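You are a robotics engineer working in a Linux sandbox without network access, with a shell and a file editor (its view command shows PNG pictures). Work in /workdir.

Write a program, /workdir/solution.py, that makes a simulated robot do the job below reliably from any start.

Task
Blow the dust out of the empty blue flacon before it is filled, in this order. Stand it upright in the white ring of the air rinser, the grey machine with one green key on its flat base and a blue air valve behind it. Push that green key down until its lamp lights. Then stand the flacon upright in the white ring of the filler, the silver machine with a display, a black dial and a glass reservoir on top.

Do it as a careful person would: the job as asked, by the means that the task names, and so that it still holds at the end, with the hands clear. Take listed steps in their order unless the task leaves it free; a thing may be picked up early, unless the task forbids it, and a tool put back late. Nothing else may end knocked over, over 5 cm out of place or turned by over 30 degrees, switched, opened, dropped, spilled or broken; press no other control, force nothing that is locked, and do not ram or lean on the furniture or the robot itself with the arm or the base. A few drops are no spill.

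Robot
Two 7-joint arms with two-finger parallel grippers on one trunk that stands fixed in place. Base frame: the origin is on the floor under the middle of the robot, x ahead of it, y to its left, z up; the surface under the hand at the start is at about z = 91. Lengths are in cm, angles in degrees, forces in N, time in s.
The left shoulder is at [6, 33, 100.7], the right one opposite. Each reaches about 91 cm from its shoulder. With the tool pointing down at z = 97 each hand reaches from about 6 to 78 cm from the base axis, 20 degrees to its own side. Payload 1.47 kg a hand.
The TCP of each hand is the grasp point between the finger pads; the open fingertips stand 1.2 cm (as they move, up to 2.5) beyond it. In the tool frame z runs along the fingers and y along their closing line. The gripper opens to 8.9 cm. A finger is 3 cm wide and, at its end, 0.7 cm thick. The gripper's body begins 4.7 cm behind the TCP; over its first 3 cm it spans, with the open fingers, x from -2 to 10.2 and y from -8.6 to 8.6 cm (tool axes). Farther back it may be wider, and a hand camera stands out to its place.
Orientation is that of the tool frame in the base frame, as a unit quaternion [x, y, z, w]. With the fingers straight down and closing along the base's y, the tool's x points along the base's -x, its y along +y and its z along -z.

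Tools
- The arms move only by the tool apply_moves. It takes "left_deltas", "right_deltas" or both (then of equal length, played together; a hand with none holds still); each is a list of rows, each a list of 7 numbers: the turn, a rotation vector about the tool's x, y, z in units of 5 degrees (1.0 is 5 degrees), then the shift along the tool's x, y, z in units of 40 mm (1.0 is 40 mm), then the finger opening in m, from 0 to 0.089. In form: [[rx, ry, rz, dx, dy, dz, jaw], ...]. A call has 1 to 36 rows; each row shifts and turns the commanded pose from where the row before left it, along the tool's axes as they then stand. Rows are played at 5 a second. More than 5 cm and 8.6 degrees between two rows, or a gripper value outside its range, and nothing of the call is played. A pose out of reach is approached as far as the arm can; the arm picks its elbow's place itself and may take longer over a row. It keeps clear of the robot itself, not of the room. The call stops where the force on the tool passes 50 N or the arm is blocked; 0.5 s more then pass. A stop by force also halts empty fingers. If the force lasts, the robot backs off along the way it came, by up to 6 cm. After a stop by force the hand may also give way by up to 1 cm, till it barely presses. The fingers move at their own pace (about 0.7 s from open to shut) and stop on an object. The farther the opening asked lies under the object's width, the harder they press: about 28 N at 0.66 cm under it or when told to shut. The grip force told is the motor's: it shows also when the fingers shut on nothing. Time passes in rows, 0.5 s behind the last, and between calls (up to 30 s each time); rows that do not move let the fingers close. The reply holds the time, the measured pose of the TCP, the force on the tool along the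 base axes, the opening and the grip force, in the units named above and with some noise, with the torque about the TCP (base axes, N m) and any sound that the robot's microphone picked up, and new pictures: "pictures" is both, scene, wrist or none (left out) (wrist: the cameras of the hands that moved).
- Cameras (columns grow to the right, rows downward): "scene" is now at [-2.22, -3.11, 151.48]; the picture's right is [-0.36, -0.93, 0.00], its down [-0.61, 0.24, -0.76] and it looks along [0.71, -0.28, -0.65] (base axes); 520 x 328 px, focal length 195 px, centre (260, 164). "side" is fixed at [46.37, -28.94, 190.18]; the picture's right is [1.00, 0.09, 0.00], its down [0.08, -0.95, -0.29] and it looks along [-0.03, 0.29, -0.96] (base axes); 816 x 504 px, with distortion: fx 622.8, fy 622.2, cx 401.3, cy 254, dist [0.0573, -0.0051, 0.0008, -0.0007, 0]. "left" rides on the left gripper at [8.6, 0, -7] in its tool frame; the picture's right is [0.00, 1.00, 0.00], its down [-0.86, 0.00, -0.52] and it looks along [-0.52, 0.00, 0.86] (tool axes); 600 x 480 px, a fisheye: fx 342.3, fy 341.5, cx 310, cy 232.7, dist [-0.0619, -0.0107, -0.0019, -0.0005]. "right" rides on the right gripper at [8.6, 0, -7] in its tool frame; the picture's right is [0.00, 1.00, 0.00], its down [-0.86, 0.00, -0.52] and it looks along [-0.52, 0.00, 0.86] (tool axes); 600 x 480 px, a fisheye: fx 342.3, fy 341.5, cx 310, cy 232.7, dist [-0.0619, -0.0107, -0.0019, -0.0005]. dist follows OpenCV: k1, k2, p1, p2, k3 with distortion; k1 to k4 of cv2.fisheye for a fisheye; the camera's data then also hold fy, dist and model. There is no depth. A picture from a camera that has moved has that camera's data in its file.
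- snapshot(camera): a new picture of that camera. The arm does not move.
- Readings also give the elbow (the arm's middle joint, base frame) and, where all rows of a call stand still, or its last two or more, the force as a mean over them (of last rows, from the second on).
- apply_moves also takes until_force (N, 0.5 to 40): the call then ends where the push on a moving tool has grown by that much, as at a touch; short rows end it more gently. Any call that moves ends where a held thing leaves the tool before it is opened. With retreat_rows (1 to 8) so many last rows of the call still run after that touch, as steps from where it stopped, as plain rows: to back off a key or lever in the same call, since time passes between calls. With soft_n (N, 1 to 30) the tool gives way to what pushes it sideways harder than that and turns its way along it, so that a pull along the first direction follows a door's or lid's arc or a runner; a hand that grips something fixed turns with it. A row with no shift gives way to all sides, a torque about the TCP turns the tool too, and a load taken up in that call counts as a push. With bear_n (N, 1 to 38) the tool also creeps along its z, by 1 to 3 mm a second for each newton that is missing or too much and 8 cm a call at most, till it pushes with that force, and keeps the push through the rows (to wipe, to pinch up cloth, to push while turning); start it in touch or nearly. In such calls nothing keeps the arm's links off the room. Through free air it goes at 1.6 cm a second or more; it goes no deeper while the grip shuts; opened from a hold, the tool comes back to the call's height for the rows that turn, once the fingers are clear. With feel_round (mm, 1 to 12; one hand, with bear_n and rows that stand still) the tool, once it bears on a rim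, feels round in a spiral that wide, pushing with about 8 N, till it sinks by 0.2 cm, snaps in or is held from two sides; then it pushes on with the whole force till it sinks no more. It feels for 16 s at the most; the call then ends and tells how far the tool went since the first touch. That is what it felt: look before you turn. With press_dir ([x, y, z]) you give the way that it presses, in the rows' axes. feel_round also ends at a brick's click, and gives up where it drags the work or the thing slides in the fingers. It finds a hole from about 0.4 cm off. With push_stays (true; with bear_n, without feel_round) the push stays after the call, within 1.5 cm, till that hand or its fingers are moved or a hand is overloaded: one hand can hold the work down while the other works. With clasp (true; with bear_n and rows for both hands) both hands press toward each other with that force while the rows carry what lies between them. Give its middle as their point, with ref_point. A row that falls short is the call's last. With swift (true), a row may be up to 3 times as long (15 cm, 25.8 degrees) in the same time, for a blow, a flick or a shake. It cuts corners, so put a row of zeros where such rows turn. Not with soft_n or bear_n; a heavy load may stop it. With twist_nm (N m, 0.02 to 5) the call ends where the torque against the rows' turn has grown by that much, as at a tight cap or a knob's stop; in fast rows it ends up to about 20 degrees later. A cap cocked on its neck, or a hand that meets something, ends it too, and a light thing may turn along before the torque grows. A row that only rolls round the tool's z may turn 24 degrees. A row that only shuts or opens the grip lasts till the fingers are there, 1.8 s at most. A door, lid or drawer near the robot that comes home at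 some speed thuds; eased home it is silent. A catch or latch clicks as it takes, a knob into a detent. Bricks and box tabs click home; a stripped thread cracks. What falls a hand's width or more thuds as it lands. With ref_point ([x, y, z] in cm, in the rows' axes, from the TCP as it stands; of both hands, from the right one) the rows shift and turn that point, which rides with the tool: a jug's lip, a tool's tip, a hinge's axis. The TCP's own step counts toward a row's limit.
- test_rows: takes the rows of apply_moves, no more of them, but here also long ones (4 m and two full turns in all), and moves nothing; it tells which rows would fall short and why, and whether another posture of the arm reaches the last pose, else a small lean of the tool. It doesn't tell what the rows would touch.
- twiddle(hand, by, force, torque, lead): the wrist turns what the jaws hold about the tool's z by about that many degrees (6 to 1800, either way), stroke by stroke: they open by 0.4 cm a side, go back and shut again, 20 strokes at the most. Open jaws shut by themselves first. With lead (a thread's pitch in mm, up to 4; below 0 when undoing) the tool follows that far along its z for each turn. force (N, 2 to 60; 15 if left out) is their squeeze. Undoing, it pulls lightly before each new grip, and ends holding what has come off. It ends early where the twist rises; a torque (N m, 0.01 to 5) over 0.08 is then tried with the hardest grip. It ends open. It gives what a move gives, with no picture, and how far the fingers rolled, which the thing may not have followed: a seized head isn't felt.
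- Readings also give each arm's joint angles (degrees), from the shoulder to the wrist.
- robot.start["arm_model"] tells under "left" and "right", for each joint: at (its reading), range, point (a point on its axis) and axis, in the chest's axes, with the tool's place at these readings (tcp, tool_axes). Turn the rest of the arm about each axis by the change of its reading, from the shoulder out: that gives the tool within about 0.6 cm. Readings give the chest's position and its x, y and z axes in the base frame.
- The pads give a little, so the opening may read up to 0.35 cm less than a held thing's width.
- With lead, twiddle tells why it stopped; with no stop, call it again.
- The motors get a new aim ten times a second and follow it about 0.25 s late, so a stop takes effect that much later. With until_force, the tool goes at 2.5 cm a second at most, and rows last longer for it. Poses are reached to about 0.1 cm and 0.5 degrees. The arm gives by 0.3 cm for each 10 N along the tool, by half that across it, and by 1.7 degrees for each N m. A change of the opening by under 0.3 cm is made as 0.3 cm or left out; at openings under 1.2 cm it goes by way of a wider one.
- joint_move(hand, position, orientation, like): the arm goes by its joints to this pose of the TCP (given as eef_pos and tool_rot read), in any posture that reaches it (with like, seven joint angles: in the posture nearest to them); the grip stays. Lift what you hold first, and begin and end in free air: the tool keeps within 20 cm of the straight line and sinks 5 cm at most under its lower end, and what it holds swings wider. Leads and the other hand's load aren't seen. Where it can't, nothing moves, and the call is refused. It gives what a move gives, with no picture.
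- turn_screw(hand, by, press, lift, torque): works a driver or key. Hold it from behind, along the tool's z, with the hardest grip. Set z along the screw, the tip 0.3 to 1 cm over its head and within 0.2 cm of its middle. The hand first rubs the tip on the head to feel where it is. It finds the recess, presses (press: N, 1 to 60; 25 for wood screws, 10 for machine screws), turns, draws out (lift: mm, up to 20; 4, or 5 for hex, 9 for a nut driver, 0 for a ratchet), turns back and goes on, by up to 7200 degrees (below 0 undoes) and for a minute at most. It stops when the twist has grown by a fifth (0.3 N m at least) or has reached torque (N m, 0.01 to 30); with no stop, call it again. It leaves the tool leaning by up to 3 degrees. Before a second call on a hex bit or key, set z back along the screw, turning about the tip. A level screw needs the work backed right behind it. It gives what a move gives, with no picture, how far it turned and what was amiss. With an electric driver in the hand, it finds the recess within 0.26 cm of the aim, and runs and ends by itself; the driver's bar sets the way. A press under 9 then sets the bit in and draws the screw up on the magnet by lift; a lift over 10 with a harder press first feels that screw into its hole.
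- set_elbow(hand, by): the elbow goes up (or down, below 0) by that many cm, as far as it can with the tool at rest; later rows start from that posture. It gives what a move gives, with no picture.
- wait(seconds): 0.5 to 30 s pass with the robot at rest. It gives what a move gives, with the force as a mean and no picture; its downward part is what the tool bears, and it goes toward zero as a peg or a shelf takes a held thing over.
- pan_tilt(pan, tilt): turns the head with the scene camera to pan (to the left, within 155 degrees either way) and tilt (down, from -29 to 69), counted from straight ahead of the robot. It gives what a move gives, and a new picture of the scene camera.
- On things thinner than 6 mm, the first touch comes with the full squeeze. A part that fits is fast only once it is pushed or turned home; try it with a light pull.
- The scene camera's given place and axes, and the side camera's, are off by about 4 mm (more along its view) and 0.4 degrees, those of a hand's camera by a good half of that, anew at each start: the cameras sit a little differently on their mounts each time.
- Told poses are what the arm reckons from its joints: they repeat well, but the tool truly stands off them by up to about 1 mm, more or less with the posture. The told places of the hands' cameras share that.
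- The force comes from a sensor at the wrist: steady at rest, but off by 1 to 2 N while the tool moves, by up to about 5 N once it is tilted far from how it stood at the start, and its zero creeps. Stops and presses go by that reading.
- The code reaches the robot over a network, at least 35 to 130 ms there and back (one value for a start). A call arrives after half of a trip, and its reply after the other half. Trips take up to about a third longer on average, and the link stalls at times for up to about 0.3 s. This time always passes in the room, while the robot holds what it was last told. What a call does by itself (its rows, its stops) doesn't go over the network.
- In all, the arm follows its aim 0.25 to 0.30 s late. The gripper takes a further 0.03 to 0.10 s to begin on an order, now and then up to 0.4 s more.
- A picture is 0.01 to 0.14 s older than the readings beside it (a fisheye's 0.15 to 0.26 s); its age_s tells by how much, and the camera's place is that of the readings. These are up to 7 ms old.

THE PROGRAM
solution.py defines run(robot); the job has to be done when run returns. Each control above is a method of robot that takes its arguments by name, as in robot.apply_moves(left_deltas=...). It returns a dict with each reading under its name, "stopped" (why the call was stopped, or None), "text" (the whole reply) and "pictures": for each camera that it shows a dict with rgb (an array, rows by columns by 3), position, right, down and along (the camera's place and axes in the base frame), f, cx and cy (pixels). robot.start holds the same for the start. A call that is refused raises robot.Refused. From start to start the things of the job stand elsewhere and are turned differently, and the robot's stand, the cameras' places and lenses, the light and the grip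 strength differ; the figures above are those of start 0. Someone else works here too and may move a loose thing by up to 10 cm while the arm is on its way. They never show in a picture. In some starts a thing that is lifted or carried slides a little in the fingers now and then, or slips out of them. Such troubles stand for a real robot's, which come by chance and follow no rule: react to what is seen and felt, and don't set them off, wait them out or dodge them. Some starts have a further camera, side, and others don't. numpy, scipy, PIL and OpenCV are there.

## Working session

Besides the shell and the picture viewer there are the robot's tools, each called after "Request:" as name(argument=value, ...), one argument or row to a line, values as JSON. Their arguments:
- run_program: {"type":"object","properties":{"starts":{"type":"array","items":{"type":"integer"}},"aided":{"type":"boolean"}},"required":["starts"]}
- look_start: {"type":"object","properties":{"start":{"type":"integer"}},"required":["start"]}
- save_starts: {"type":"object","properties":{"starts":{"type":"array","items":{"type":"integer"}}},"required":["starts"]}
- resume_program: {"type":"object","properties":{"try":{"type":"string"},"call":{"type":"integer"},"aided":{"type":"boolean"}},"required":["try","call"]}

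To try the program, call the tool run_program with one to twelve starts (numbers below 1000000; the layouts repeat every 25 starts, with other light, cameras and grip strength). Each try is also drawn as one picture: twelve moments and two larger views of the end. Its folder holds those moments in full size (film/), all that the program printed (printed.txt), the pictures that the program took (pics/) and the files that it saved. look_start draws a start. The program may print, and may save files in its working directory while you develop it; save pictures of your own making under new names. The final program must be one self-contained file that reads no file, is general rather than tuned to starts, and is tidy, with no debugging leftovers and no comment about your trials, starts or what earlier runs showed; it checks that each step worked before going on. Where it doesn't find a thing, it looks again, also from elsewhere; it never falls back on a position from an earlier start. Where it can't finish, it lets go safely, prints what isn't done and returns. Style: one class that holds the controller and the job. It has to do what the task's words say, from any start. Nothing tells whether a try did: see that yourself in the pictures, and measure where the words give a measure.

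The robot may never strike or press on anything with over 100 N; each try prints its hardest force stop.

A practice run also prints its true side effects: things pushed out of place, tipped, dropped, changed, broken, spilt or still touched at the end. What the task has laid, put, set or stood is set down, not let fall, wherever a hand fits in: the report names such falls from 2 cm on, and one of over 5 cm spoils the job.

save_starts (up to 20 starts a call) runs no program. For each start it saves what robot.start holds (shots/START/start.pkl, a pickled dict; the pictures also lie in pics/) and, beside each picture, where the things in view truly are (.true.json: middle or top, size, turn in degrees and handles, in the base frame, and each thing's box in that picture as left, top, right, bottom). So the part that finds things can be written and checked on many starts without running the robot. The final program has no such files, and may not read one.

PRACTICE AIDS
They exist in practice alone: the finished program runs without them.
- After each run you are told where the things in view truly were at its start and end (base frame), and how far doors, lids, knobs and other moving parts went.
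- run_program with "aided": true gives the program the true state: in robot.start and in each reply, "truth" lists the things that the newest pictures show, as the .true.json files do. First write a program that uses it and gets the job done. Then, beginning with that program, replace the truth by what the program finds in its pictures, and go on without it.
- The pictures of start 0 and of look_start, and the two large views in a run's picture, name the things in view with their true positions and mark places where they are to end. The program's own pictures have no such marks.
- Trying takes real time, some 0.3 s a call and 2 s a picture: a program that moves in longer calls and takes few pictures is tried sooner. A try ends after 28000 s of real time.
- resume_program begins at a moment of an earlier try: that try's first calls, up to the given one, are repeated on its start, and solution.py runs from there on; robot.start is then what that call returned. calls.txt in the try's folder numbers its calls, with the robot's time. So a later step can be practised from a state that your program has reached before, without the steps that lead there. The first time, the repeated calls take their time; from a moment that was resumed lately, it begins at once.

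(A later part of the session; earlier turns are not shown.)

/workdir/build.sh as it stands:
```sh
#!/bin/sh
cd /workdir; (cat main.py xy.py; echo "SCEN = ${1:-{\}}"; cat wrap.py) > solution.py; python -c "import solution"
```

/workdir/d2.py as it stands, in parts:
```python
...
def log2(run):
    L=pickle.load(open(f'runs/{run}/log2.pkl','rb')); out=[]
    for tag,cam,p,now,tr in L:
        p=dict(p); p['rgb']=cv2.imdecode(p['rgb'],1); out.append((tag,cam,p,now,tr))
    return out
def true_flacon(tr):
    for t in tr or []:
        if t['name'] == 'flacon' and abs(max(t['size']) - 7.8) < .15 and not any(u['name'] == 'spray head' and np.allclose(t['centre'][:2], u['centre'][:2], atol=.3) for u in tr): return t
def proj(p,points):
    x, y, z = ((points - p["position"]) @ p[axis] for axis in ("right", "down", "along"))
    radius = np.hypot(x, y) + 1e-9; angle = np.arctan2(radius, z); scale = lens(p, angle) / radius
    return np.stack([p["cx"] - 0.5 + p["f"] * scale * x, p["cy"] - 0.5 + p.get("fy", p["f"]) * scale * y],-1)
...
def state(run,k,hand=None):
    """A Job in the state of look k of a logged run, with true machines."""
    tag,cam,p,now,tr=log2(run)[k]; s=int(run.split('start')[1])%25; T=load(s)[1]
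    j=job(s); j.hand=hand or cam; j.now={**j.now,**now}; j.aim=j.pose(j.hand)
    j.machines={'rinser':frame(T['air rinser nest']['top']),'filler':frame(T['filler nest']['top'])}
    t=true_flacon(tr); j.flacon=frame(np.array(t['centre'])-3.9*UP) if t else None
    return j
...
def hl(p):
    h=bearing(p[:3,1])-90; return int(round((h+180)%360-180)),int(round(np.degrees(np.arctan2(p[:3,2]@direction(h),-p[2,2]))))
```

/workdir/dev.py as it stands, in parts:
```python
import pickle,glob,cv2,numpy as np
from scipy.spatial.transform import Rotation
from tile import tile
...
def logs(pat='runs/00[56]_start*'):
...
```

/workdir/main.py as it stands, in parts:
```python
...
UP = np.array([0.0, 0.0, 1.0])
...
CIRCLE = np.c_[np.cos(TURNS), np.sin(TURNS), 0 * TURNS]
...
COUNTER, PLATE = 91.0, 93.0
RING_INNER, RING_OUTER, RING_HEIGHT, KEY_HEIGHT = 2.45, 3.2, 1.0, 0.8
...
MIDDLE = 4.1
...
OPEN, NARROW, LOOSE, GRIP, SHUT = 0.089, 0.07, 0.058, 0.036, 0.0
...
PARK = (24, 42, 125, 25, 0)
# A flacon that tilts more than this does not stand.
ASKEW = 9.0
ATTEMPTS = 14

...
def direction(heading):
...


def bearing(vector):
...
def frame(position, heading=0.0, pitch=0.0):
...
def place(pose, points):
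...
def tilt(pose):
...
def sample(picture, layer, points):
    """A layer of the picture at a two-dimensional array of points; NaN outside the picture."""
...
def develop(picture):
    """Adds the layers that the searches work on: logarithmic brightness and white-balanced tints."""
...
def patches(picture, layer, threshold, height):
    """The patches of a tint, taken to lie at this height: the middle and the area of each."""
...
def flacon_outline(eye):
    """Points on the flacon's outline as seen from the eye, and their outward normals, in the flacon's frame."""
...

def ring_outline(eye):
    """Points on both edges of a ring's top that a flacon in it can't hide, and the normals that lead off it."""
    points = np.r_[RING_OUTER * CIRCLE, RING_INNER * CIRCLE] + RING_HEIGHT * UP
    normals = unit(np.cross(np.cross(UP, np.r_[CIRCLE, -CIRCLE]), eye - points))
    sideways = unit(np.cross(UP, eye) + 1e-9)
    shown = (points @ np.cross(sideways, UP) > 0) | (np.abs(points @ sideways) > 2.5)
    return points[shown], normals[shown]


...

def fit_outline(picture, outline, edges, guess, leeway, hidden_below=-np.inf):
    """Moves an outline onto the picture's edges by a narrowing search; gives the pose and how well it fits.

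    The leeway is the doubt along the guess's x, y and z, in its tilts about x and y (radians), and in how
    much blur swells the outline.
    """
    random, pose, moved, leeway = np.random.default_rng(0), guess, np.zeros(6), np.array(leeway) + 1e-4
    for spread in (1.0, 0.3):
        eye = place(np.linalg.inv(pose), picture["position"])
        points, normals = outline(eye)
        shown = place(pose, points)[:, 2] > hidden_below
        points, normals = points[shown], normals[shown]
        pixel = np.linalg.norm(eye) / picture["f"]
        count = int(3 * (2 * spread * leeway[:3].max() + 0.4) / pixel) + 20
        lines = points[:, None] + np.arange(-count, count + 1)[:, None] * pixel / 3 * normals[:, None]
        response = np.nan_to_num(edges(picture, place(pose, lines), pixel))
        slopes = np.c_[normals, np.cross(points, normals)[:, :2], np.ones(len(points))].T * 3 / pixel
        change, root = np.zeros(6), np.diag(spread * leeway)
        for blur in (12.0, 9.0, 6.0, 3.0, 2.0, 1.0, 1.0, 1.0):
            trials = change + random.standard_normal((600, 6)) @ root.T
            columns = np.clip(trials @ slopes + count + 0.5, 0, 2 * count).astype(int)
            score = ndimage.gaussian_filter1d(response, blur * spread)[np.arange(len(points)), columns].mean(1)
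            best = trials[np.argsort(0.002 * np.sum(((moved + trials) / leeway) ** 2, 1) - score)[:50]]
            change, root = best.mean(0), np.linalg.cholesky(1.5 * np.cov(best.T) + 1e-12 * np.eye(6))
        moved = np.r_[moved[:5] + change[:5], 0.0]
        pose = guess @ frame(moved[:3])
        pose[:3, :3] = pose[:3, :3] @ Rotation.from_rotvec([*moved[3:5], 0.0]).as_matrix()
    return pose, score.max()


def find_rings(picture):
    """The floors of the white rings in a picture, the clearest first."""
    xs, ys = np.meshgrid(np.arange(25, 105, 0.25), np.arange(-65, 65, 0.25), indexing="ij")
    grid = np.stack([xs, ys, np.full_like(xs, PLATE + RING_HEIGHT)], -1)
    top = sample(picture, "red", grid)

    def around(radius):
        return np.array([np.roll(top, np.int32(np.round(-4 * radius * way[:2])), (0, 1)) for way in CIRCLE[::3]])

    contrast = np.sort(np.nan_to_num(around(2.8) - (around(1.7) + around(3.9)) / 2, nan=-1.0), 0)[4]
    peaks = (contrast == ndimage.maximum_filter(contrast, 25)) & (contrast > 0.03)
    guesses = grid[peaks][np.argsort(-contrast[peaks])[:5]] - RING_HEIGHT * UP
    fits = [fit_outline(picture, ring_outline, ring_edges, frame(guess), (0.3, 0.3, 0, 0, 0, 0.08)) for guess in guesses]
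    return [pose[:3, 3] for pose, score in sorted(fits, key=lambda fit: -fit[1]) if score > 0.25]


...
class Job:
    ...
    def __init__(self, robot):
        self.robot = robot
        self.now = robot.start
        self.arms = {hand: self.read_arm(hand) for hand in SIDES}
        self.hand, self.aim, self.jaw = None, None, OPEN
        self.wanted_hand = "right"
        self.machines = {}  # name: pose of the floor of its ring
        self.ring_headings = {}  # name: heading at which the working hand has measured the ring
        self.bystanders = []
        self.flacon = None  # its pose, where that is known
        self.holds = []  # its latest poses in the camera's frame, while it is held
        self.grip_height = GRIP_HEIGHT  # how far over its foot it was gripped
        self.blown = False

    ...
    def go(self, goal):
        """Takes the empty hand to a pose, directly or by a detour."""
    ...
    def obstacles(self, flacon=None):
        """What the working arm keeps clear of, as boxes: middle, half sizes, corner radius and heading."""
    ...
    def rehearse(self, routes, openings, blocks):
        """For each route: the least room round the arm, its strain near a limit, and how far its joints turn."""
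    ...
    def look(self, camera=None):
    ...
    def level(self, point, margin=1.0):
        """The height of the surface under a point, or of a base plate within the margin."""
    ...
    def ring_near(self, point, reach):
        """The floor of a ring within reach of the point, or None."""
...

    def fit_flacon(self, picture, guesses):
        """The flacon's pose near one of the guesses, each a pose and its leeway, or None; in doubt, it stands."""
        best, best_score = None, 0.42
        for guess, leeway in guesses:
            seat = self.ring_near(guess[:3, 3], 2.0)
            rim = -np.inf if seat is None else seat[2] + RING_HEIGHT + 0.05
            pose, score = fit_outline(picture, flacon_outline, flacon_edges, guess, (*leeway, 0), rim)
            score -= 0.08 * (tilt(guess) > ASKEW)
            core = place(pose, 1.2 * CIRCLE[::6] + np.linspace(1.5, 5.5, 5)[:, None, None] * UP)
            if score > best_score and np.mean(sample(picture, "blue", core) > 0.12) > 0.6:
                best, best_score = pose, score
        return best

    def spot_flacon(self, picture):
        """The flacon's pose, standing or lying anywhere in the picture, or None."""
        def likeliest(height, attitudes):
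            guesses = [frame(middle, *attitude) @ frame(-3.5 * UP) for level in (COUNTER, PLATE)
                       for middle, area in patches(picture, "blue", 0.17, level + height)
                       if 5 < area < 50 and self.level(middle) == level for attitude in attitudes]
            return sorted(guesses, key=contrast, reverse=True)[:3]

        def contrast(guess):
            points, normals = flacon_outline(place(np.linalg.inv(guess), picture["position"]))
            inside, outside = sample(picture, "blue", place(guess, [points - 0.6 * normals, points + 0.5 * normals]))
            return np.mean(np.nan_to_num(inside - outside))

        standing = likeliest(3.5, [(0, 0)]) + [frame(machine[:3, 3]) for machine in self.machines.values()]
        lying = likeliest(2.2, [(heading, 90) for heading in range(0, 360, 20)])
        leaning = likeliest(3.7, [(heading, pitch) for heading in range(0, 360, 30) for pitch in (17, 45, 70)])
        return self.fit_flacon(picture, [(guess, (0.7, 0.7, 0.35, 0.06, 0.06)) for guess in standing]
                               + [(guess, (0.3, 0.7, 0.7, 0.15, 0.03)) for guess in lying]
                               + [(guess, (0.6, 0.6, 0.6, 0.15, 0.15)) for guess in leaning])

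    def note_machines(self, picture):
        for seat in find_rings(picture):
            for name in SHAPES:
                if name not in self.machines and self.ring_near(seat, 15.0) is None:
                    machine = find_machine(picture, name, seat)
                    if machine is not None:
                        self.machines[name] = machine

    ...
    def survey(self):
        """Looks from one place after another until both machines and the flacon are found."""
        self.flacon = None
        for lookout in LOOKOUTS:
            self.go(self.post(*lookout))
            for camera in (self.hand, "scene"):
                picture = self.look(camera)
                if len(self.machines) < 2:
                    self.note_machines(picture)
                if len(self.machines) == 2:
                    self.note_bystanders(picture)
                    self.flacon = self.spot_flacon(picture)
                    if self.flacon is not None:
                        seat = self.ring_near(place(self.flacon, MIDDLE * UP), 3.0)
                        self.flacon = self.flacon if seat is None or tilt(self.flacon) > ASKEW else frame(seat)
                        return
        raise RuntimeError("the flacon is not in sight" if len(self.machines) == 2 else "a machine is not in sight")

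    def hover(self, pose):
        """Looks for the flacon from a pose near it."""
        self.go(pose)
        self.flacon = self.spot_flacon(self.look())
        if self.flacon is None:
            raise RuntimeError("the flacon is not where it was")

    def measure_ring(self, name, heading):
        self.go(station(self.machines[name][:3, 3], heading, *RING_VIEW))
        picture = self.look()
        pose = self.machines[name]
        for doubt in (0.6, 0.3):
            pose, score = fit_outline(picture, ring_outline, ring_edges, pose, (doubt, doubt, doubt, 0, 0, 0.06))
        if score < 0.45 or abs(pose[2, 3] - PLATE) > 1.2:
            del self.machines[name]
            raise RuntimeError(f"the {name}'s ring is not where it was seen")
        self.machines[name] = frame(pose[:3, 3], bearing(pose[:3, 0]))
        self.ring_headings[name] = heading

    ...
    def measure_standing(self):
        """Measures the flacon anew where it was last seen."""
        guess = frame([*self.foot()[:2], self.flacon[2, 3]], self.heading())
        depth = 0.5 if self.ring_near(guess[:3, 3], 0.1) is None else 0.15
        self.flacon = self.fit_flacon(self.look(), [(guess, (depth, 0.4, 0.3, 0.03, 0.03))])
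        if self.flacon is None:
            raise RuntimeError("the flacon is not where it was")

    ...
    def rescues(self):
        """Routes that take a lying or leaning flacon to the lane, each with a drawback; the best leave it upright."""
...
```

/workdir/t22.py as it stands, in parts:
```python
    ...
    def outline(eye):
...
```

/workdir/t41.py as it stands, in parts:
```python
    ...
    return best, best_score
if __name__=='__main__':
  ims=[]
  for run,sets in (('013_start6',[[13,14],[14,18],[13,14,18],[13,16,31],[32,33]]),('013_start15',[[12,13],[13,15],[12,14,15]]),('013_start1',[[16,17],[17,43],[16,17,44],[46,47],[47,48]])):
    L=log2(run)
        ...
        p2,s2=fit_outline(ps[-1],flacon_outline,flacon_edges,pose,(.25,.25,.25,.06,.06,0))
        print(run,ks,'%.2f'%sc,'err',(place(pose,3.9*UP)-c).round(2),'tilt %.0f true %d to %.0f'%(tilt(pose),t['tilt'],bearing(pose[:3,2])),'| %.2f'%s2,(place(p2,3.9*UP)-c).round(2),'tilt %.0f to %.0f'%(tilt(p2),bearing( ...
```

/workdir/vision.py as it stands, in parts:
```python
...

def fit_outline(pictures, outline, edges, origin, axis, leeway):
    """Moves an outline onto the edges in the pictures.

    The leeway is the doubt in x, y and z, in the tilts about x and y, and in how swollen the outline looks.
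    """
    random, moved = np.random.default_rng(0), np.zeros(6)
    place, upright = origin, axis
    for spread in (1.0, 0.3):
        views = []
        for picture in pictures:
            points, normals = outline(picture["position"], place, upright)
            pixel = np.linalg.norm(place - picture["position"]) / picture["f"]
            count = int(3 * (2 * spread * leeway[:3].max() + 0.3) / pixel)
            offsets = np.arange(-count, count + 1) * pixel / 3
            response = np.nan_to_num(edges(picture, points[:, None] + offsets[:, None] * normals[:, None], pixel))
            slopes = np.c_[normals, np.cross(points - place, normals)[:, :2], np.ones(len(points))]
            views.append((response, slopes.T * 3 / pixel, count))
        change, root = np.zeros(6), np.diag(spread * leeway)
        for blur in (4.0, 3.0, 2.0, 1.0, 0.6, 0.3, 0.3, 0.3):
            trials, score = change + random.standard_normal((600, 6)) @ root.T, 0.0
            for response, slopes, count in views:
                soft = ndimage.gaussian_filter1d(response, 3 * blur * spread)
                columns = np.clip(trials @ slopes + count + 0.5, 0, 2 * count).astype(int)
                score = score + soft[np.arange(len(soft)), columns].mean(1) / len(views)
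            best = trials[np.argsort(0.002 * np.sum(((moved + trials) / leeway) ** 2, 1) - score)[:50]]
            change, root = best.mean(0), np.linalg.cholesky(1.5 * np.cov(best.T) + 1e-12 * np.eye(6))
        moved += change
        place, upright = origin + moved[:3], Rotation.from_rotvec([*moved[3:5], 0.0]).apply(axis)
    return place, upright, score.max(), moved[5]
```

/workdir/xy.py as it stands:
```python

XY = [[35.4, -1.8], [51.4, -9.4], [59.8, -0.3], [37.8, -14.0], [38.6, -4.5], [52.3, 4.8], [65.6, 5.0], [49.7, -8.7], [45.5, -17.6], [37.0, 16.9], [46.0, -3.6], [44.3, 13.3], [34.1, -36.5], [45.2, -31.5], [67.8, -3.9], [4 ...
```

```bash
cd /workdir && cat > t42.py <<'E'
from d2 import *
import time
def fit_joint(pictures, outline, edges, guess, leeway, hidden_below=-np.inf):
    random, pose, moved, leeway = np.random.default_rng(0), guess, np.zeros(6), np.array(leeway) + 1e-4
    for spread in (1.0, 0.3):
        eyes = [place(np.linalg.inv(pose), picture["position"]) for picture in pictures]
        pixels = [np.linalg.norm(eye) / picture["f"] for eye, picture in zip(eyes, pictures)]
        count = int(3 * (2 * spread * leeway[:3].max() + 0.4) / min(pixels)) + 20
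        response, slopes = [], []
        for picture, eye, pixel in zip(pictures, eyes, pixels):
            points, normals = outline(eye)
            shown = place(pose, points)[:, 2] > hidden_below
            points, normals = points[shown], normals[shown]
            lines = points[:, None] + np.arange(-count, count + 1)[:, None] * pixel / 3 * normals[:, None]
            response.append(np.nan_to_num(edges(picture, place(pose, lines), pixel)))
            slopes.append(np.c_[normals, np.cross(points, normals)[:, :2], np.ones(len(points))] * 3 / pixel)
        response, slopes = np.concatenate(response), np.concatenate(slopes).T
        change, root = np.zeros(6), np.diag(spread * leeway)
        for blur in (12.0, 9.0, 6.0, 3.0, 2.0, 1.0, 1.0, 1.0):
            trials = change + random.standard_normal((600, 6)) @ root.T
            columns = np.clip(trials @ slopes + count + 0.5, 0, 2 * count).astype(int)
            score = ndimage.gaussian_filter1d(response, blur * spread)[np.arange(len(response)), columns].mean(1)
            best = trials[np.argsort(0.002 * np.sum(((moved + trials) / leeway) ** 2, 1) - score)[:50]]
            change, root = best.mean(0), np.linalg.cholesky(1.5 * np.cov(best.T) + 1e-12 * np.eye(6))
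        moved = np.r_[moved[:5] + change[:5], 0.0]
        pose = guess @ frame(moved[:3])
        pose[:3, :3] = pose[:3, :3] @ Rotation.from_rotvec([*moved[3:5], 0.0]).as_matrix()
    return pose, score.max()
def contrast(guess, pictures):
    tot=0
    for picture in pictures:
        points, normals = flacon_outline(place(np.linalg.inv(guess), picture["position"]))
        inside, outside = sample(picture, "blue", place(guess, [points - 0.6 * normals, points + 0.5 * normals]))
        tot+=np.mean(np.nan_to_num(inside - outside))
    return tot
def fallen(pictures,c,top=8):
    guesses=[frame(middle,h,p)@frame(-3.5*UP) for z in (93.2,94.2,95.2,96.2) for middle,area in patches(pictures[-1],'blue',0.17,z) if 5<area<60 and np.linalg.norm(middle-c)<8 for h in range(0,360,20) for p in (20,45,70,90,112)]
    g=sorted(guesses,key=lambda g:-contrast(g,pictures))[:top]
    fits=sorted([fit_joint(pictures,flacon_outline,flacon_edges,x,(.6,.6,.7,.15,.15,0)) for x in g],key=lambda f:-f[1])
    return fits
if __name__=='__main__':
  for run,sets in (('013_start6',[[13,14],[14,18],[13,14,18],[13,16,31],[32,33]]),('013_start15',[[12,13],[13,15],[12,14,15]]),('013_start1',[[16,17],[17,43],[16,17,44],[46,47],[47,48]])):
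    L=log2(run)
    for ks in sets:
        ps=[develop(L[k][2]) for k in ks]; t=true_flacon(L[ks[-1]][4]); c=np.array(t['centre'])
        t0=time.time(); fits=fallen(ps,c); dt=time.time()-t0
        pose,sc=fits[0]; p2,s2=fit_joint(ps,flacon_outline,flacon_edges,pose,(.4,.4,.4,.1,.1,0))
        print(run,ks,'%.2f'%sc,'err',(place(pose,3.9*UP)-c).round(2),'tilt %.0f true %d to %.0f'%(tilt(pose),t['tilt'],bearing(pose[:3,2])),'| %.2f'%s2,(place(p2,3.9*UP)-c).round(2),'tilt %.0f to %.0f'%(tilt(p2),bearing(p2[:3,2])),'%.1fs'%dt,[(round(s,2),round(tilt(p)),round(bearing(p[:3,2]))) for p,s in fits[1:4]])
E
python t42.py
```

```text
013_start6 [13, 14] 0.47 err [-0.13  0.04 -0.16] tilt 73 true 75 to -10 | 0.47 [-0.09  0.01 -0.15] tilt 74 to -10 0.6s [(np.float32(0.47), 79, -6), (np.float32(0.46), 81, -4), (np.float32(0.42), 44, -95)]
013_start6 [14, 18] 0.50 err [ 0.08  0.15 -0.33] tilt 70 true 75 to -11 | 0.48 [ 0.21  0.13 -0.28] tilt 69 to -13 0.6s [(np.float32(0.49), 70, -13), (np.float32(0.48), 69, -13), (np.float32(0.45), 68, -17)]
013_start6 [13, 14, 18] 0.47 err [-0.02  0.16 -0.3 ] tilt 71 true 75 to -12 | 0.46 [ 0.2   0.13 -0.28] tilt 70 to -13 1.0s [(np.float32(0.46), 69, -13), (np.float32(0.46), 69, -13), (np.float32(0.46), 70, -13)]
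013_start6 [13, 16, 31] 0.38 err [ 3.96  1.99 -2.05] tilt 69 true 75 to 173 | 0.38 [ 4.1   2.11 -2.12] tilt 69 to 170 0.8s [(np.float32(0.38), 76, -12), (np.float32(0.36), 103, 21), (np.float32(0.34), 91, 170)]
013_start6 [32, 33] 0.58 err [-0.01  0.48  0.27] tilt 93 true 92 to -63 | 0.60 [0.06 0.31 0.15] tilt 91 to -63 0.6s [(np.float32(0.49), 81, 121), (np.float32(0.49), 83, 118), (np.float32(0.4), 30, 123)]
013_start15 [12, 13] 0.51 err [-0.21  0.02  0.28] tilt 72 true 72 to -55 | 0.50 [-0.18  0.04  0.27] tilt 72 to -55 0.6s [(np.float32(0.51), 74, -49), (np.float32(0.49), 69, -64), (np.float32(0.49), 69, -64)]
013_start15 [13, 15] 0.58 err [-0.23 -0.08  0.24] tilt 70 true 72 to -60 | 0.58 [-0.23 -0.09  0.23] tilt 70 to -60 0.6s [(np.float32(0.57), 70, -61), (np.float32(0.57), 75, -46), (np.float32(0.57), 71, -57)]
013_start15 [12, 14, 15] 0.50 err [-0.14 -0.1   0.13] tilt 72 true 72 to -54 | 0.50 [-0.15 -0.11  0.14] tilt 72 to -53 0.9s [(np.float32(0.5), 70, -58), (np.float32(0.49), 78, -43), (np.float32(0.48), 68, -65)]
013_start1 [16, 17] 0.62 err [-0.05  0.03  0.03] tilt 114 true 115 to -175 | 0.63 [-0.04  0.03  0.02] tilt 115 to -175 0.6s [(np.float32(0.59), 111, -175), (np.float32(0.59), 110, -175), (np.float32(0.47), 74, -152)]
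013_start1 [17, 43] 0.66 err [-0.1   0.04  0.05] tilt 115 true 115 to -175 | 0.66 [-0.13  0.03  0.06] tilt 115 to -175 0.6s [(np.float32(0.64), 113, -175), (np.float32(0.64), 114, -175), (np.float32(0.6), 108, -174)]
013_start1 [16, 17, 44] 0.62 err [ 0.01 -0.03  0.08] tilt 115 true 115 to -175 | 0.62 [ 0.01 -0.04  0.06] tilt 115 to -175 1.0s [(np.float32(0.62), 114, -176), (np.float32(0.61), 114, -175), (np.float32(0.6), 113, -175)]
013_start1 [46, 47] 0.79 err [ 0.12 -0.08  0.22] tilt 93 true 92 to 99 | 0.79 [ 0.11 -0.07  0.22] tilt 92 to 99 0.7s [(np.float32(0.78), 93, 100), (np.float32(0.77), 91, 101), (np.float32(0.77), 93, 99)]
013_start1 [47, 48] 0.59 err [ 0.05 -0.05  0.24] tilt 92 true 92 to 100 | 0.59 [ 0.07 -0.07  0.24] tilt 92 to 100 0.7s [(np.float32(0.59), 92, 100), (np.float32(0.58), 92, 100), (np.float32(0.58), 92, 100)]
```

```bash
cd /workdir && cp main.py main_v5.py && python - <<'E'
s=open('main.py').read()
def rep(a,b,n=1):
    global s
    assert s.count(a)>=1,a
    assert n==0 or s.count(a)==n,(a,s.count(a))
    s=s.replace(a,b)
rep('def fit_outline(picture, outline,','def fit_outline(pictures, outline,')
rep("Moves an outline onto the picture's edges","Moves an outline onto the pictures' edges")
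old=s[s.index('        eye = place(np.linalg.inv(pose), picture["position"])\n        points, normals = outline(eye)'):s.index("        change, root = np.zeros(6), np.diag(spread * leeway)")]
rep(old,'''        eyes = [place(np.linalg.inv(pose), picture["position"]) for picture in pictures]
        pixels = [np.linalg.norm(eye) / picture["f"] for eye, picture in zip(eyes, pictures)]
        count = int(3 * (2 * spread * leeway[:3].max() + 0.4) / min(pixels)) + 20
        response, slopes = [], []
        for picture, eye, pixel in zip(pictures, eyes, pixels):
            points, normals = outline(eye)
            shown = place(pose, points)[:, 2] > hidden_below
            points, normals = points[shown], normals[shown]
            lines = points[:, None] + np.arange(-count, count + 1)[:, None] * pixel / 3 * normals[:, None]
            response.extend(np.nan_to_num(edges(picture, place(pose, lines), pixel)))
            slopes.extend(np.c_[normals, np.cross(points, normals)[:, :2], np.ones(len(points))] * 3 / pixel)
''')
rep("columns = np.clip(trials @ slopes + count + 0.5,","columns = np.clip(trials @ np.transpose(slopes) + count + 0.5,")
rep("[np.arange(len(points)), columns]","[np.arange(len(slopes)), columns]")
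rep("    fits = [fit_outline(picture, ring_outline, ring_edges, frame(guess), (0.3, 0.3, 0, 0, 0, 0.08)) for guess in guesses]\n",
    "    leeway = (0.3, 0.3, 0, 0, 0, 0.08)\n    fits = [fit_outline([picture], ring_outline, ring_edges, frame(guess), leeway) for guess in guesses]\n")
rep("fit_outline(picture, ring_outline, ring_edges, pose,","fit_outline([picture], ring_outline, ring_edges, pose,")
old=s[s.index("    def fit_flacon("):s.index("    def note_machines(")]
rep(old,'''    def fit_flacon(self, pictures, guesses):
        """The flacon's pose near one of the guesses, each a pose and its leeway, or None; in doubt, it stands."""
        fits = [(0.0, None)]
        for guess, leeway in guesses:
            seat = self.ring_near(guess[:3, 3], 2.0)
            rim = -np.inf if seat is None else seat[2] + RING_HEIGHT + 0.05
            pose, score = fit_outline(pictures, flacon_outline, flacon_edges, guess, (*leeway, 0), rim)
            core = place(pose, 1.2 * CIRCLE[::6] + np.linspace(1.5, 5.5, 5)[:, None, None] * UP)
            if score > 0.42 and all(np.mean(sample(picture, "blue", core) > 0.12) > 0.6 for picture in pictures):
                fits.append((score - 0.08 * (tilt(guess) > ASKEW), pose))
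        return max(fits, key=lambda fit: fit[0])[1]

    def spot_flacon(self, pictures):
        """The pose of the flacon that stands or lies anywhere in these pictures, or None."""
        def middles(height):
            found = (patch for picture in pictures for patch in patches(picture, "blue", 0.17, height))
            return [middle for middle, area in found if 5 < area < 50]

        def likeliest(middles, attitudes, count):
            guesses = [frame(middle, *attitude) @ frame(-3.5 * UP) for middle, attitude in product(middles, attitudes)]
            return sorted(guesses, key=lambda guess: -sum(blue_contrast(each, guess) for each in pictures))[:count]

        upright = [middle for level in (COUNTER, PLATE) for middle in middles(level + 3.5) if self.level(middle) == level]
        low = [middle for height in (2.2, 3.2, 4.2, 5.2) for middle in middles(COUNTER + height)]
        standing = likeliest(upright, [(0, 0)], 3) + [frame(machine[:3, 3]) for machine in self.machines.values()]
        fallen = likeliest(low, product(range(0, 360, 20), (20, 45, 70, 90, 112)), 8)
        return self.fit_flacon(pictures, [(guess, (0.7, 0.7, 0.35, 0.06, 0.06)) for guess in standing]
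                               + [(guess, (0.6, 0.6, 0.7, 0.15, 0.15)) for guess in fallen])

''')
rep('''def ring_outline(eye):''','''def blue_contrast(picture, pose):
    """How much bluer the picture is inside the outline of a flacon at this pose than outside."""
    points, normals = flacon_outline(place(np.linalg.inv(pose), picture["position"]))
    inside, outside = sample(picture, "blue", place(pose, [points - 0.6 * normals, points + 0.5 * normals]))
    return np.mean(np.nan_to_num(inside - outside))


def ring_outline(eye):''')
rep('''                    self.flacon = self.spot_flacon(picture)
''','''                    self.views = [picture]
                    self.flacon = self.spot_flacon(self.views)
''')
rep('''    def hover(self, pose):
        """Looks for the flacon from a pose near it."""
        self.go(pose)
        self.flacon = self.spot_flacon(self.look())
''','''    def hover(self, pose):
        """Looks for the flacon from a pose near it; one that does not stand is judged from several sides."""
        self.go(pose)
        self.views = (self.views[-2:] if tilt(self.flacon) > ASKEW else []) + [self.look()]
        self.flacon = self.spot_flacon(self.views)
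''')
rep("self.fit_flacon(self.look(), ","self.fit_flacon([self.look()], ",2)
rep("self.fit_flacon(picture, ","self.fit_flacon([picture], ",2)
rep('''        self.holds = []  # its latest''','''        self.views = []  # the pictures in which it was last spotted
        self.holds = []  # its latest''')
open('main.py','w').write(s)
E
cat > t43.py <<'E'
from d2 import *
import glob,time,sys
from multiprocessing import Pool
def one(run):
    out=[]
    L=log2(run); j=state(run,1)
    for k,(tag,cam,p,now,tr) in enumerate(L):
        if tag not in('survey','hover'): continue
        t=true_flacon(tr)
        if not t: continue
        c=np.array(t['centre']); P=develop(p); t0=time.time(); pose=j.spot_flacon([P]); dt=time.time()-t0
        if pose is None: out.append((run,k,tag,t['tilt'],None)); continue
        e=place(pose,3.9*UP)-c
        if t['tilt']<5 and (tilt(pose)>ASKEW or np.linalg.norm(e)>1.2): out.append((run,k,tag,t['tilt'],round(tilt(pose)),e.round(1)))
        if t['tilt']<5:
            q=dict(p); m=np.zeros(p['rgb'].shape[:2],np.uint8); pts,nn=flacon_outline(place(np.linalg.inv(pose),p['position']))
            cv2.fillConvexPoly(m,cv2.convexHull(np.int32(proj(p,place(pose,pts+.8*nn)))),1); g=p['rgb'].copy(); g[m>0]=g[m>0].mean(1,keepdims=True)*np.median(p['rgb'].reshape(-1,3)/(p['rgb'].reshape(-1,3).mean(1,keepdims=True)+1),0); q['rgb']=g
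            f=j.spot_flacon([develop(q)])
            if f is not None: out.append((run,k,tag,'FALSE',f[:3,3].round(1),round(tilt(f))))
        out.append(dt)
    return out
if __name__=='__main__':
    runs=[r[5:] for r in sorted(glob.glob('runs/014_*')+glob.glob('runs/010_*')+glob.glob('runs/009_*'))]
    R=sum(Pool(4).map(one,runs),[]); T=[r for r in R if isinstance(r,float)]; print(len(T),np.mean(T),max(T))
    for r in R:
        if not isinstance(r,float): print(r)
E
nproc; OMP_NUM_THREADS=1 python t43.py
```

```text
2multiprocessing.pool.RemoteTraceback: 
"""
Traceback (most recent call last):
  File "/workdir/t43.py", line 6, in one
    L=log2(run); j=state(run,1)
                   ~~~~~^^^^^^^
  File "/workdir/d2.py", line 39, in state
    j=job(s); j.hand=hand or cam; j.now={**j.now,**now}; j.aim=j.pose(j.hand)
                                                               ~~~~~~^^^^^^^^
  File "/workdir/main.py", line 336, in pose
    pose = frame(self.now[hand + "_eef_pos"])
                 ~~~~~~~~^^^^^^^^^^^^^^^^^^^
KeyError: 'scene_eef_pos'
"""

The above exception was the direct cause of the following exception:

Traceback (most recent call last):
  File "/workdir/t43.py", line 24, in <module>
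    R=sum(Pool(4).map(one,runs),[]); T=[r for r in R if isinstance(r,float)]; print(len(T),np.mean(T),max(T))
          ~~~~~~~~~~~^^^^^^^^^^
KeyError: 'scene_eef_pos'
```

```bash
cd /workdir && sed -i "s/j=state(run,1)/j=state(run,1,'right')/; s/Pool(4)/Pool(2)/" t43.py && OMP_NUM_THREADS=1 python t43.py
```

```text
86 0.6917698078377302 0.962407112121582
('009_start10', 0, 'survey', 'FALSE', array([ 71.5, -73.1,  94.8]), 115)
('009_start10', 10, 'survey', 'FALSE', array([ 73.3, -76.4,  93.4]), 82)
('009_start10', 19, 'survey', 'FALSE', array([ 74.5, -75.5,  94.1]), 114)
('009_start12', 0, 'survey', 'FALSE', array([138.7,  45.8,  97.4]), 102)
('009_start5', 0, 'survey', 'FALSE', array([ 87.6, -78.6,  91.8]), 67)
('009_start7', 0, 'survey', 'FALSE', array([ 75.6, -87.4,  94. ]), 59)
('009_start7', 29, 'survey', 'FALSE', array([ 75.2, -87.9,  94.6]), 66)
('009_start9', 0, 'survey', 'FALSE', array([136.7,  44.5,  97. ]), 106)
('009_start9', 4, 'survey', 'FALSE', array([137.1,  44.7,  97. ]), 106)
('010_start17', 0, 'survey', 'FALSE', array([ 72.2, -71. ,  96.6]), 98)
('010_start18', 4, 'survey', 'FALSE', array([ 70.7, -71.1,  96.2]), 88)
('010_start19', 4, 'survey', 0, 39, array([ 0.5, -0.7, -0.5]))
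('010_start20', 0, 'survey', 0, None)
('010_start20', 1, 'survey', 'FALSE', array([109.8,  32.7,  96. ]), 92)
('010_start23', 0, 'survey', 'FALSE', array([ 82.3, -78.3,  92.9]), 76)
('010_start23', 6, 'survey', 'FALSE', array([ 85.5, -80.4,  91.9]), 78)
('010_start23', 8, 'survey', 'FALSE', array([ 86.4, -80.4,  91.7]), 73)
('010_start23', 10, 'survey', 'FALSE', array([ 78.4, -69.8,  95.8]), 112)
('010_start23', 12, 'survey', 'FALSE', array([ 79.8, -76.5,  93.8]), 74)
('010_start23', 14, 'survey', 'FALSE', array([ 81.1, -78.1,  93.2]), 74)
('010_start23', 16, 'survey', 'FALSE', array([ 82.7, -79.2,  92.4]), 70)
('010_start24', 0, 'survey', 'FALSE', array([ 72.4, -76.9,  93.6]), 61)
('014_start25', 0, 'survey', 0, 33, array([0.2, 0.2, 0. ]))
('014_start25', 4, 'survey', 0, None)
('014_start25', 5, 'survey', 'FALSE', array([108.8,  27.2,  94.9]), 79)
('014_start27', 4, 'survey', 'FALSE', array([ 82.8, -74.4,  91.6]), 75)
('014_start30', 0, 'survey', 'FALSE', array([ 84.4, -76.6,  93.3]), 67)
('014_start30', 2, 'hover', 'FALSE', array([ 85.3, -85.6,  96.3]), 86)
('014_start32', 0, 'survey', 'FALSE', array([ 74.6, -80.1,  96.3]), 113)
('014_start34', 0, 'survey', 'FALSE', array([138.6,  43.4,  97.5]), 123)
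```

```bash
cd /workdir && python - <<'E'
s=open('main.py').read()
a='''            return [middle for middle, area in found if 5 < area < 50]
'''
assert a in s
s=s.replace(a,'''            return [middle for middle, area in found if 5 < area < 50 and np.linalg.norm(middle[:2]) < REACH]
''')
s=s.replace('''# A flacon that tilts more than this does not stand.
ASKEW = 9.0
''','''# A flacon that tilts more than this does not stand; one that is farther from the robot is not the job's.
ASKEW, REACH = 9.0, 92.0
''')
open('main.py','w').write(s)
E
cat t32.py | head -40
```

```text
from d2 import *
import time,sys
from multiprocessing import Pool
def one(a):
    run,name,rel,phi,pitch=a
    j=state(run,0); seat=j.machines[name][:3,3]
    j.flacon=frame(seat+rel,phi,pitch)@frame(-MIDDLE*UP); t=time.time()
    routes,op,bl=catch(j,j.set_upright); room,strain,travel=j.rehearse(routes,op,bl)
    b=np.argmin(20*(room<.1)-3*np.minimum(room,1.2)+2*strain**2+.1*travel+j.draw)
    return f'{run[-2:]} {name[0]} {rel} {phi} {pitch}: n{len(routes)} {time.time()-t:.0f}s room {room[b]:.1f} str {strain[b]:.1f} d{j.draw[b]:.0f} {hl(routes[b][2])}->{hl(routes[b][-1])}'
cases=[]
for run in sys.argv[1:]:
    cases+=[(run,'rinser',(-17,-12,.2),phi,90) for phi in range(0,360,45)]
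    for name in ('rinser','filler'):
        cases+=[(run,name,(-14.5,0,.2),180,90),(run,name,(-8.5,0,2.2),180,90),(run,name,(-.3,0,4.4),0,17),(run,name,(-5.4,0,4.4),180,17),(run,name,(-1,0,3.2),0,75)]
with Pool(2) as p:
    for l in p.imap(one,cases): print(l)
```

```bash
cd /workdir && cat > t44.py <<'E'
from d2 import *
import time,sys
from multiprocessing import Pool
def setup(run,hand):
    j=state(run,0,'right')
    if hand=='left':
        L=log2('013_start6'); now=[l for l in L if l[1]=='left'][0][3]; j.now={**j.now,**now}; j.hand='left'; j.aim=j.pose('left')
    return j
def one(a):
    run,name,rel,phi,pitch=a; out=f'{run[-2:]} {name[0]} {np.round(rel,1)} {phi} {pitch}:'
    for hand in ('right','left'):
        j=setup(run,hand); seat=j.machines[name][:3,3]
        j.flacon=frame(seat+rel,phi,pitch)@frame(-MIDDLE*UP); t=time.time()
        R=list(j.rescues())
        if not R: out+=' none'; continue
        routes,d=zip(*R); room,strain,travel=j.rehearse(routes,[OPEN, OPEN, NARROW] + [0.044] * 6,j.obstacles())
        b=np.argmin(20*(room<.1)+100*(room<-.3)-3*np.minimum(room,1.2)+2*strain**2+.1*travel+np.array(d))
        out+=f' | {hand[0]} n{len(routes)} {time.time()-t:.0f}s room {room[b]:.1f} str {strain[b]:.1f} d{d[b]:.0f} {hl(routes[b][2])}->{hl(routes[b][-1])}'
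        if room[b]>.1: break
    return out
if __name__=='__main__':
    cases=[]
    for run in sys.argv[1:]:
        for name in ('rinser','filler'):
            cases+=[(run,name,1.9*direction(phi)+3.1*UP,phi,72) for phi in range(0,360,45)]
            cases+=[(run,name,(-8.,0,2.2),180,90),(run,name,(-13.4,0,.6),180,115),(run,name,(-.3,0,4.4),0,17),(run,name,(-5.4,0,4.4),180,17)]
    with Pool(2) as p:
        for l in p.imap(one,cases): print(l)
E
OMP_NUM_THREADS=1 python t44.py 014_start31
```

```text
31 r [1.9 0.  3.1] 0 72: | r n720 8s room 0.6 str 0.2 d10 (0, 53)->(-80, 35)
31 r [1.3 1.3 3.1] 45 72: | r n872 12s room -0.3 str 0.0 d12 (30, 53)->(-80, 34) | l n492 5s room -0.3 str 0.0 d10 (45, 53)->(80, 35)
31 r [0.  1.9 3.1] 90 72: | r n640 8s room -1.9 str 0.9 d10 (-90, -37)->(100, -19) | l n352 4s room 0.6 str 0.0 d12 (75, 53)->(80, 34)
31 r [-1.3  1.3  3.1] 135 72: | r n732 8s room -5.0 str 1.2 d0 (135, -20)->(-45, 52) | l n528 6s room -2.5 str 0.0 d0 (135, -37)->(45, 35)
31 r [-1.9  0.   3.1] 180 72: | r n620 7s room -1.2 str 0.7 d10 (0, 37)->(50, 55) | l n620 7s room -2.5 str 0.0 d0 (-180, -37)->(45, 35)
31 r [-1.3 -1.3  3.1] 225 72: | r n528 7s room -1.3 str 0.0 d12 (30, 37)->(50, 56) | l n732 8s room -2.5 str 0.0 d0 (-135, -37)->(-45, 35)
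31 r [-0.  -1.9  3.1] 270 72: | r n352 4s room -5.0 str 1.2 d2 (-105, -37)->(0, 34) | l n640 7s room -2.5 str 0.0 d2 (-105, -37)->(-45, 34)
31 r [ 1.3 -1.3  3.1] 315 72: | r n492 4s room -5.0 str 1.2 d0 (-45, -20)->(-45, 52) | l n872 11s room -0.3 str 1.1 d12 (-30, 53)->(80, 34)
31 r [-8.   0.   2.2] 180 90: | r n604 5s room 0.4 str 0.2 d10 (0, 37)->(50, 37)
31 r [-13.4   0.    0.6] 180 115: | r n588 5s room 1.0 str 0.3 d10 (-180, -20)->(-130, 5)
31 r [-0.3  0.   4.4] 0 17: | r n702 7s room -0.1 str 0.9 d0 (0, 37)->(0, 54) | l n702 7s room -0.5 str 0.5 d1 (15, 37)->(45, 53)
31 r [-5.4  0.   4.4] 180 17: | r n618 7s room 1.9 str 0.0 d0 (0, 60)->(0, 43)
31 f [1.9 0.  3.1] 0 72: | r n720 8s room 0.5 str 0.2 d12 (-15, 37)->(-80, 18)
31 f [1.3 1.3 3.1] 45 72: | r n872 11s room -1.1 str 0.0 d10 (-135, -20)->(100, -2) | l n492 5s room -5.0 str 1.2 d0 (45, -20)->(45, 52)
31 f [0.  1.9 3.1] 90 72: | r n640 6s room -1.0 str 0.1 d2 (105, -37)->(45, 34) | l n352 4s room -7.0 str 1.2 d2 (75, -37)->(45, 34)
31 f [-1.3  1.3  3.1] 135 72: | r n732 7s room 0.4 str 0.2 d0 (135, -37)->(45, 35)
31 f [-1.9  0.   3.1] 180 72: | r n620 6s room 0.5 str 0.0 d2 (165, -37)->(-45, 34)
31 f [-1.3 -1.3  3.1] 225 72: | r n528 5s room -2.5 str 0.0 d0 (-135, -20)->(-45, 52) | l n732 7s room -5.0 str 1.2 d0 (-135, -37)->(-45, 35)
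31 f [-0.  -1.9  3.1] 270 72: | r n352 4s room -0.1 str 0.1 d12 (-75, 60)->(-80, 41) | l n640 7s room -0.9 str 0.1 d12 (105, -37)->(-100, -18)
31 f [ 1.3 -1.3  3.1] 315 72: | r n492 4s room 0.6 str 0.0 d10 (-45, 53)->(-80, 35)
31 f [-8.   0.   2.2] 180 90: | r n604 7s room 0.5 str 0.1 d0 (-180, -37)->(-45, 53)
31 f [-13.4   0.    0.6] 180 115: | r n588 5s room 1.0 str 0.0 d10 (-180, -20)->(-130, 5)
31 f [-0.3  0.   4.4] 0 17: | r n702 9s room 0.5 str 0.3 d1 (-15, 37)->(-45, 53)
31 f [-5.4  0.   4.4] 180 17: | r n618 6s room 1.5 str 0.0 d0 (0, 37)->(0, 20)
```

```bash
cd /workdir && ./build.sh "{1:[('rinser',4.5,0),('filler',9.3,0)], 6:[('rinser',1.5,0),('filler',1.5,0)], 15:[('rinser',.7,0),('filler',4.5,0)], 3:[('rinser',2.8,0),('filler',.7,0)]}"
```

```text
(no output)
```

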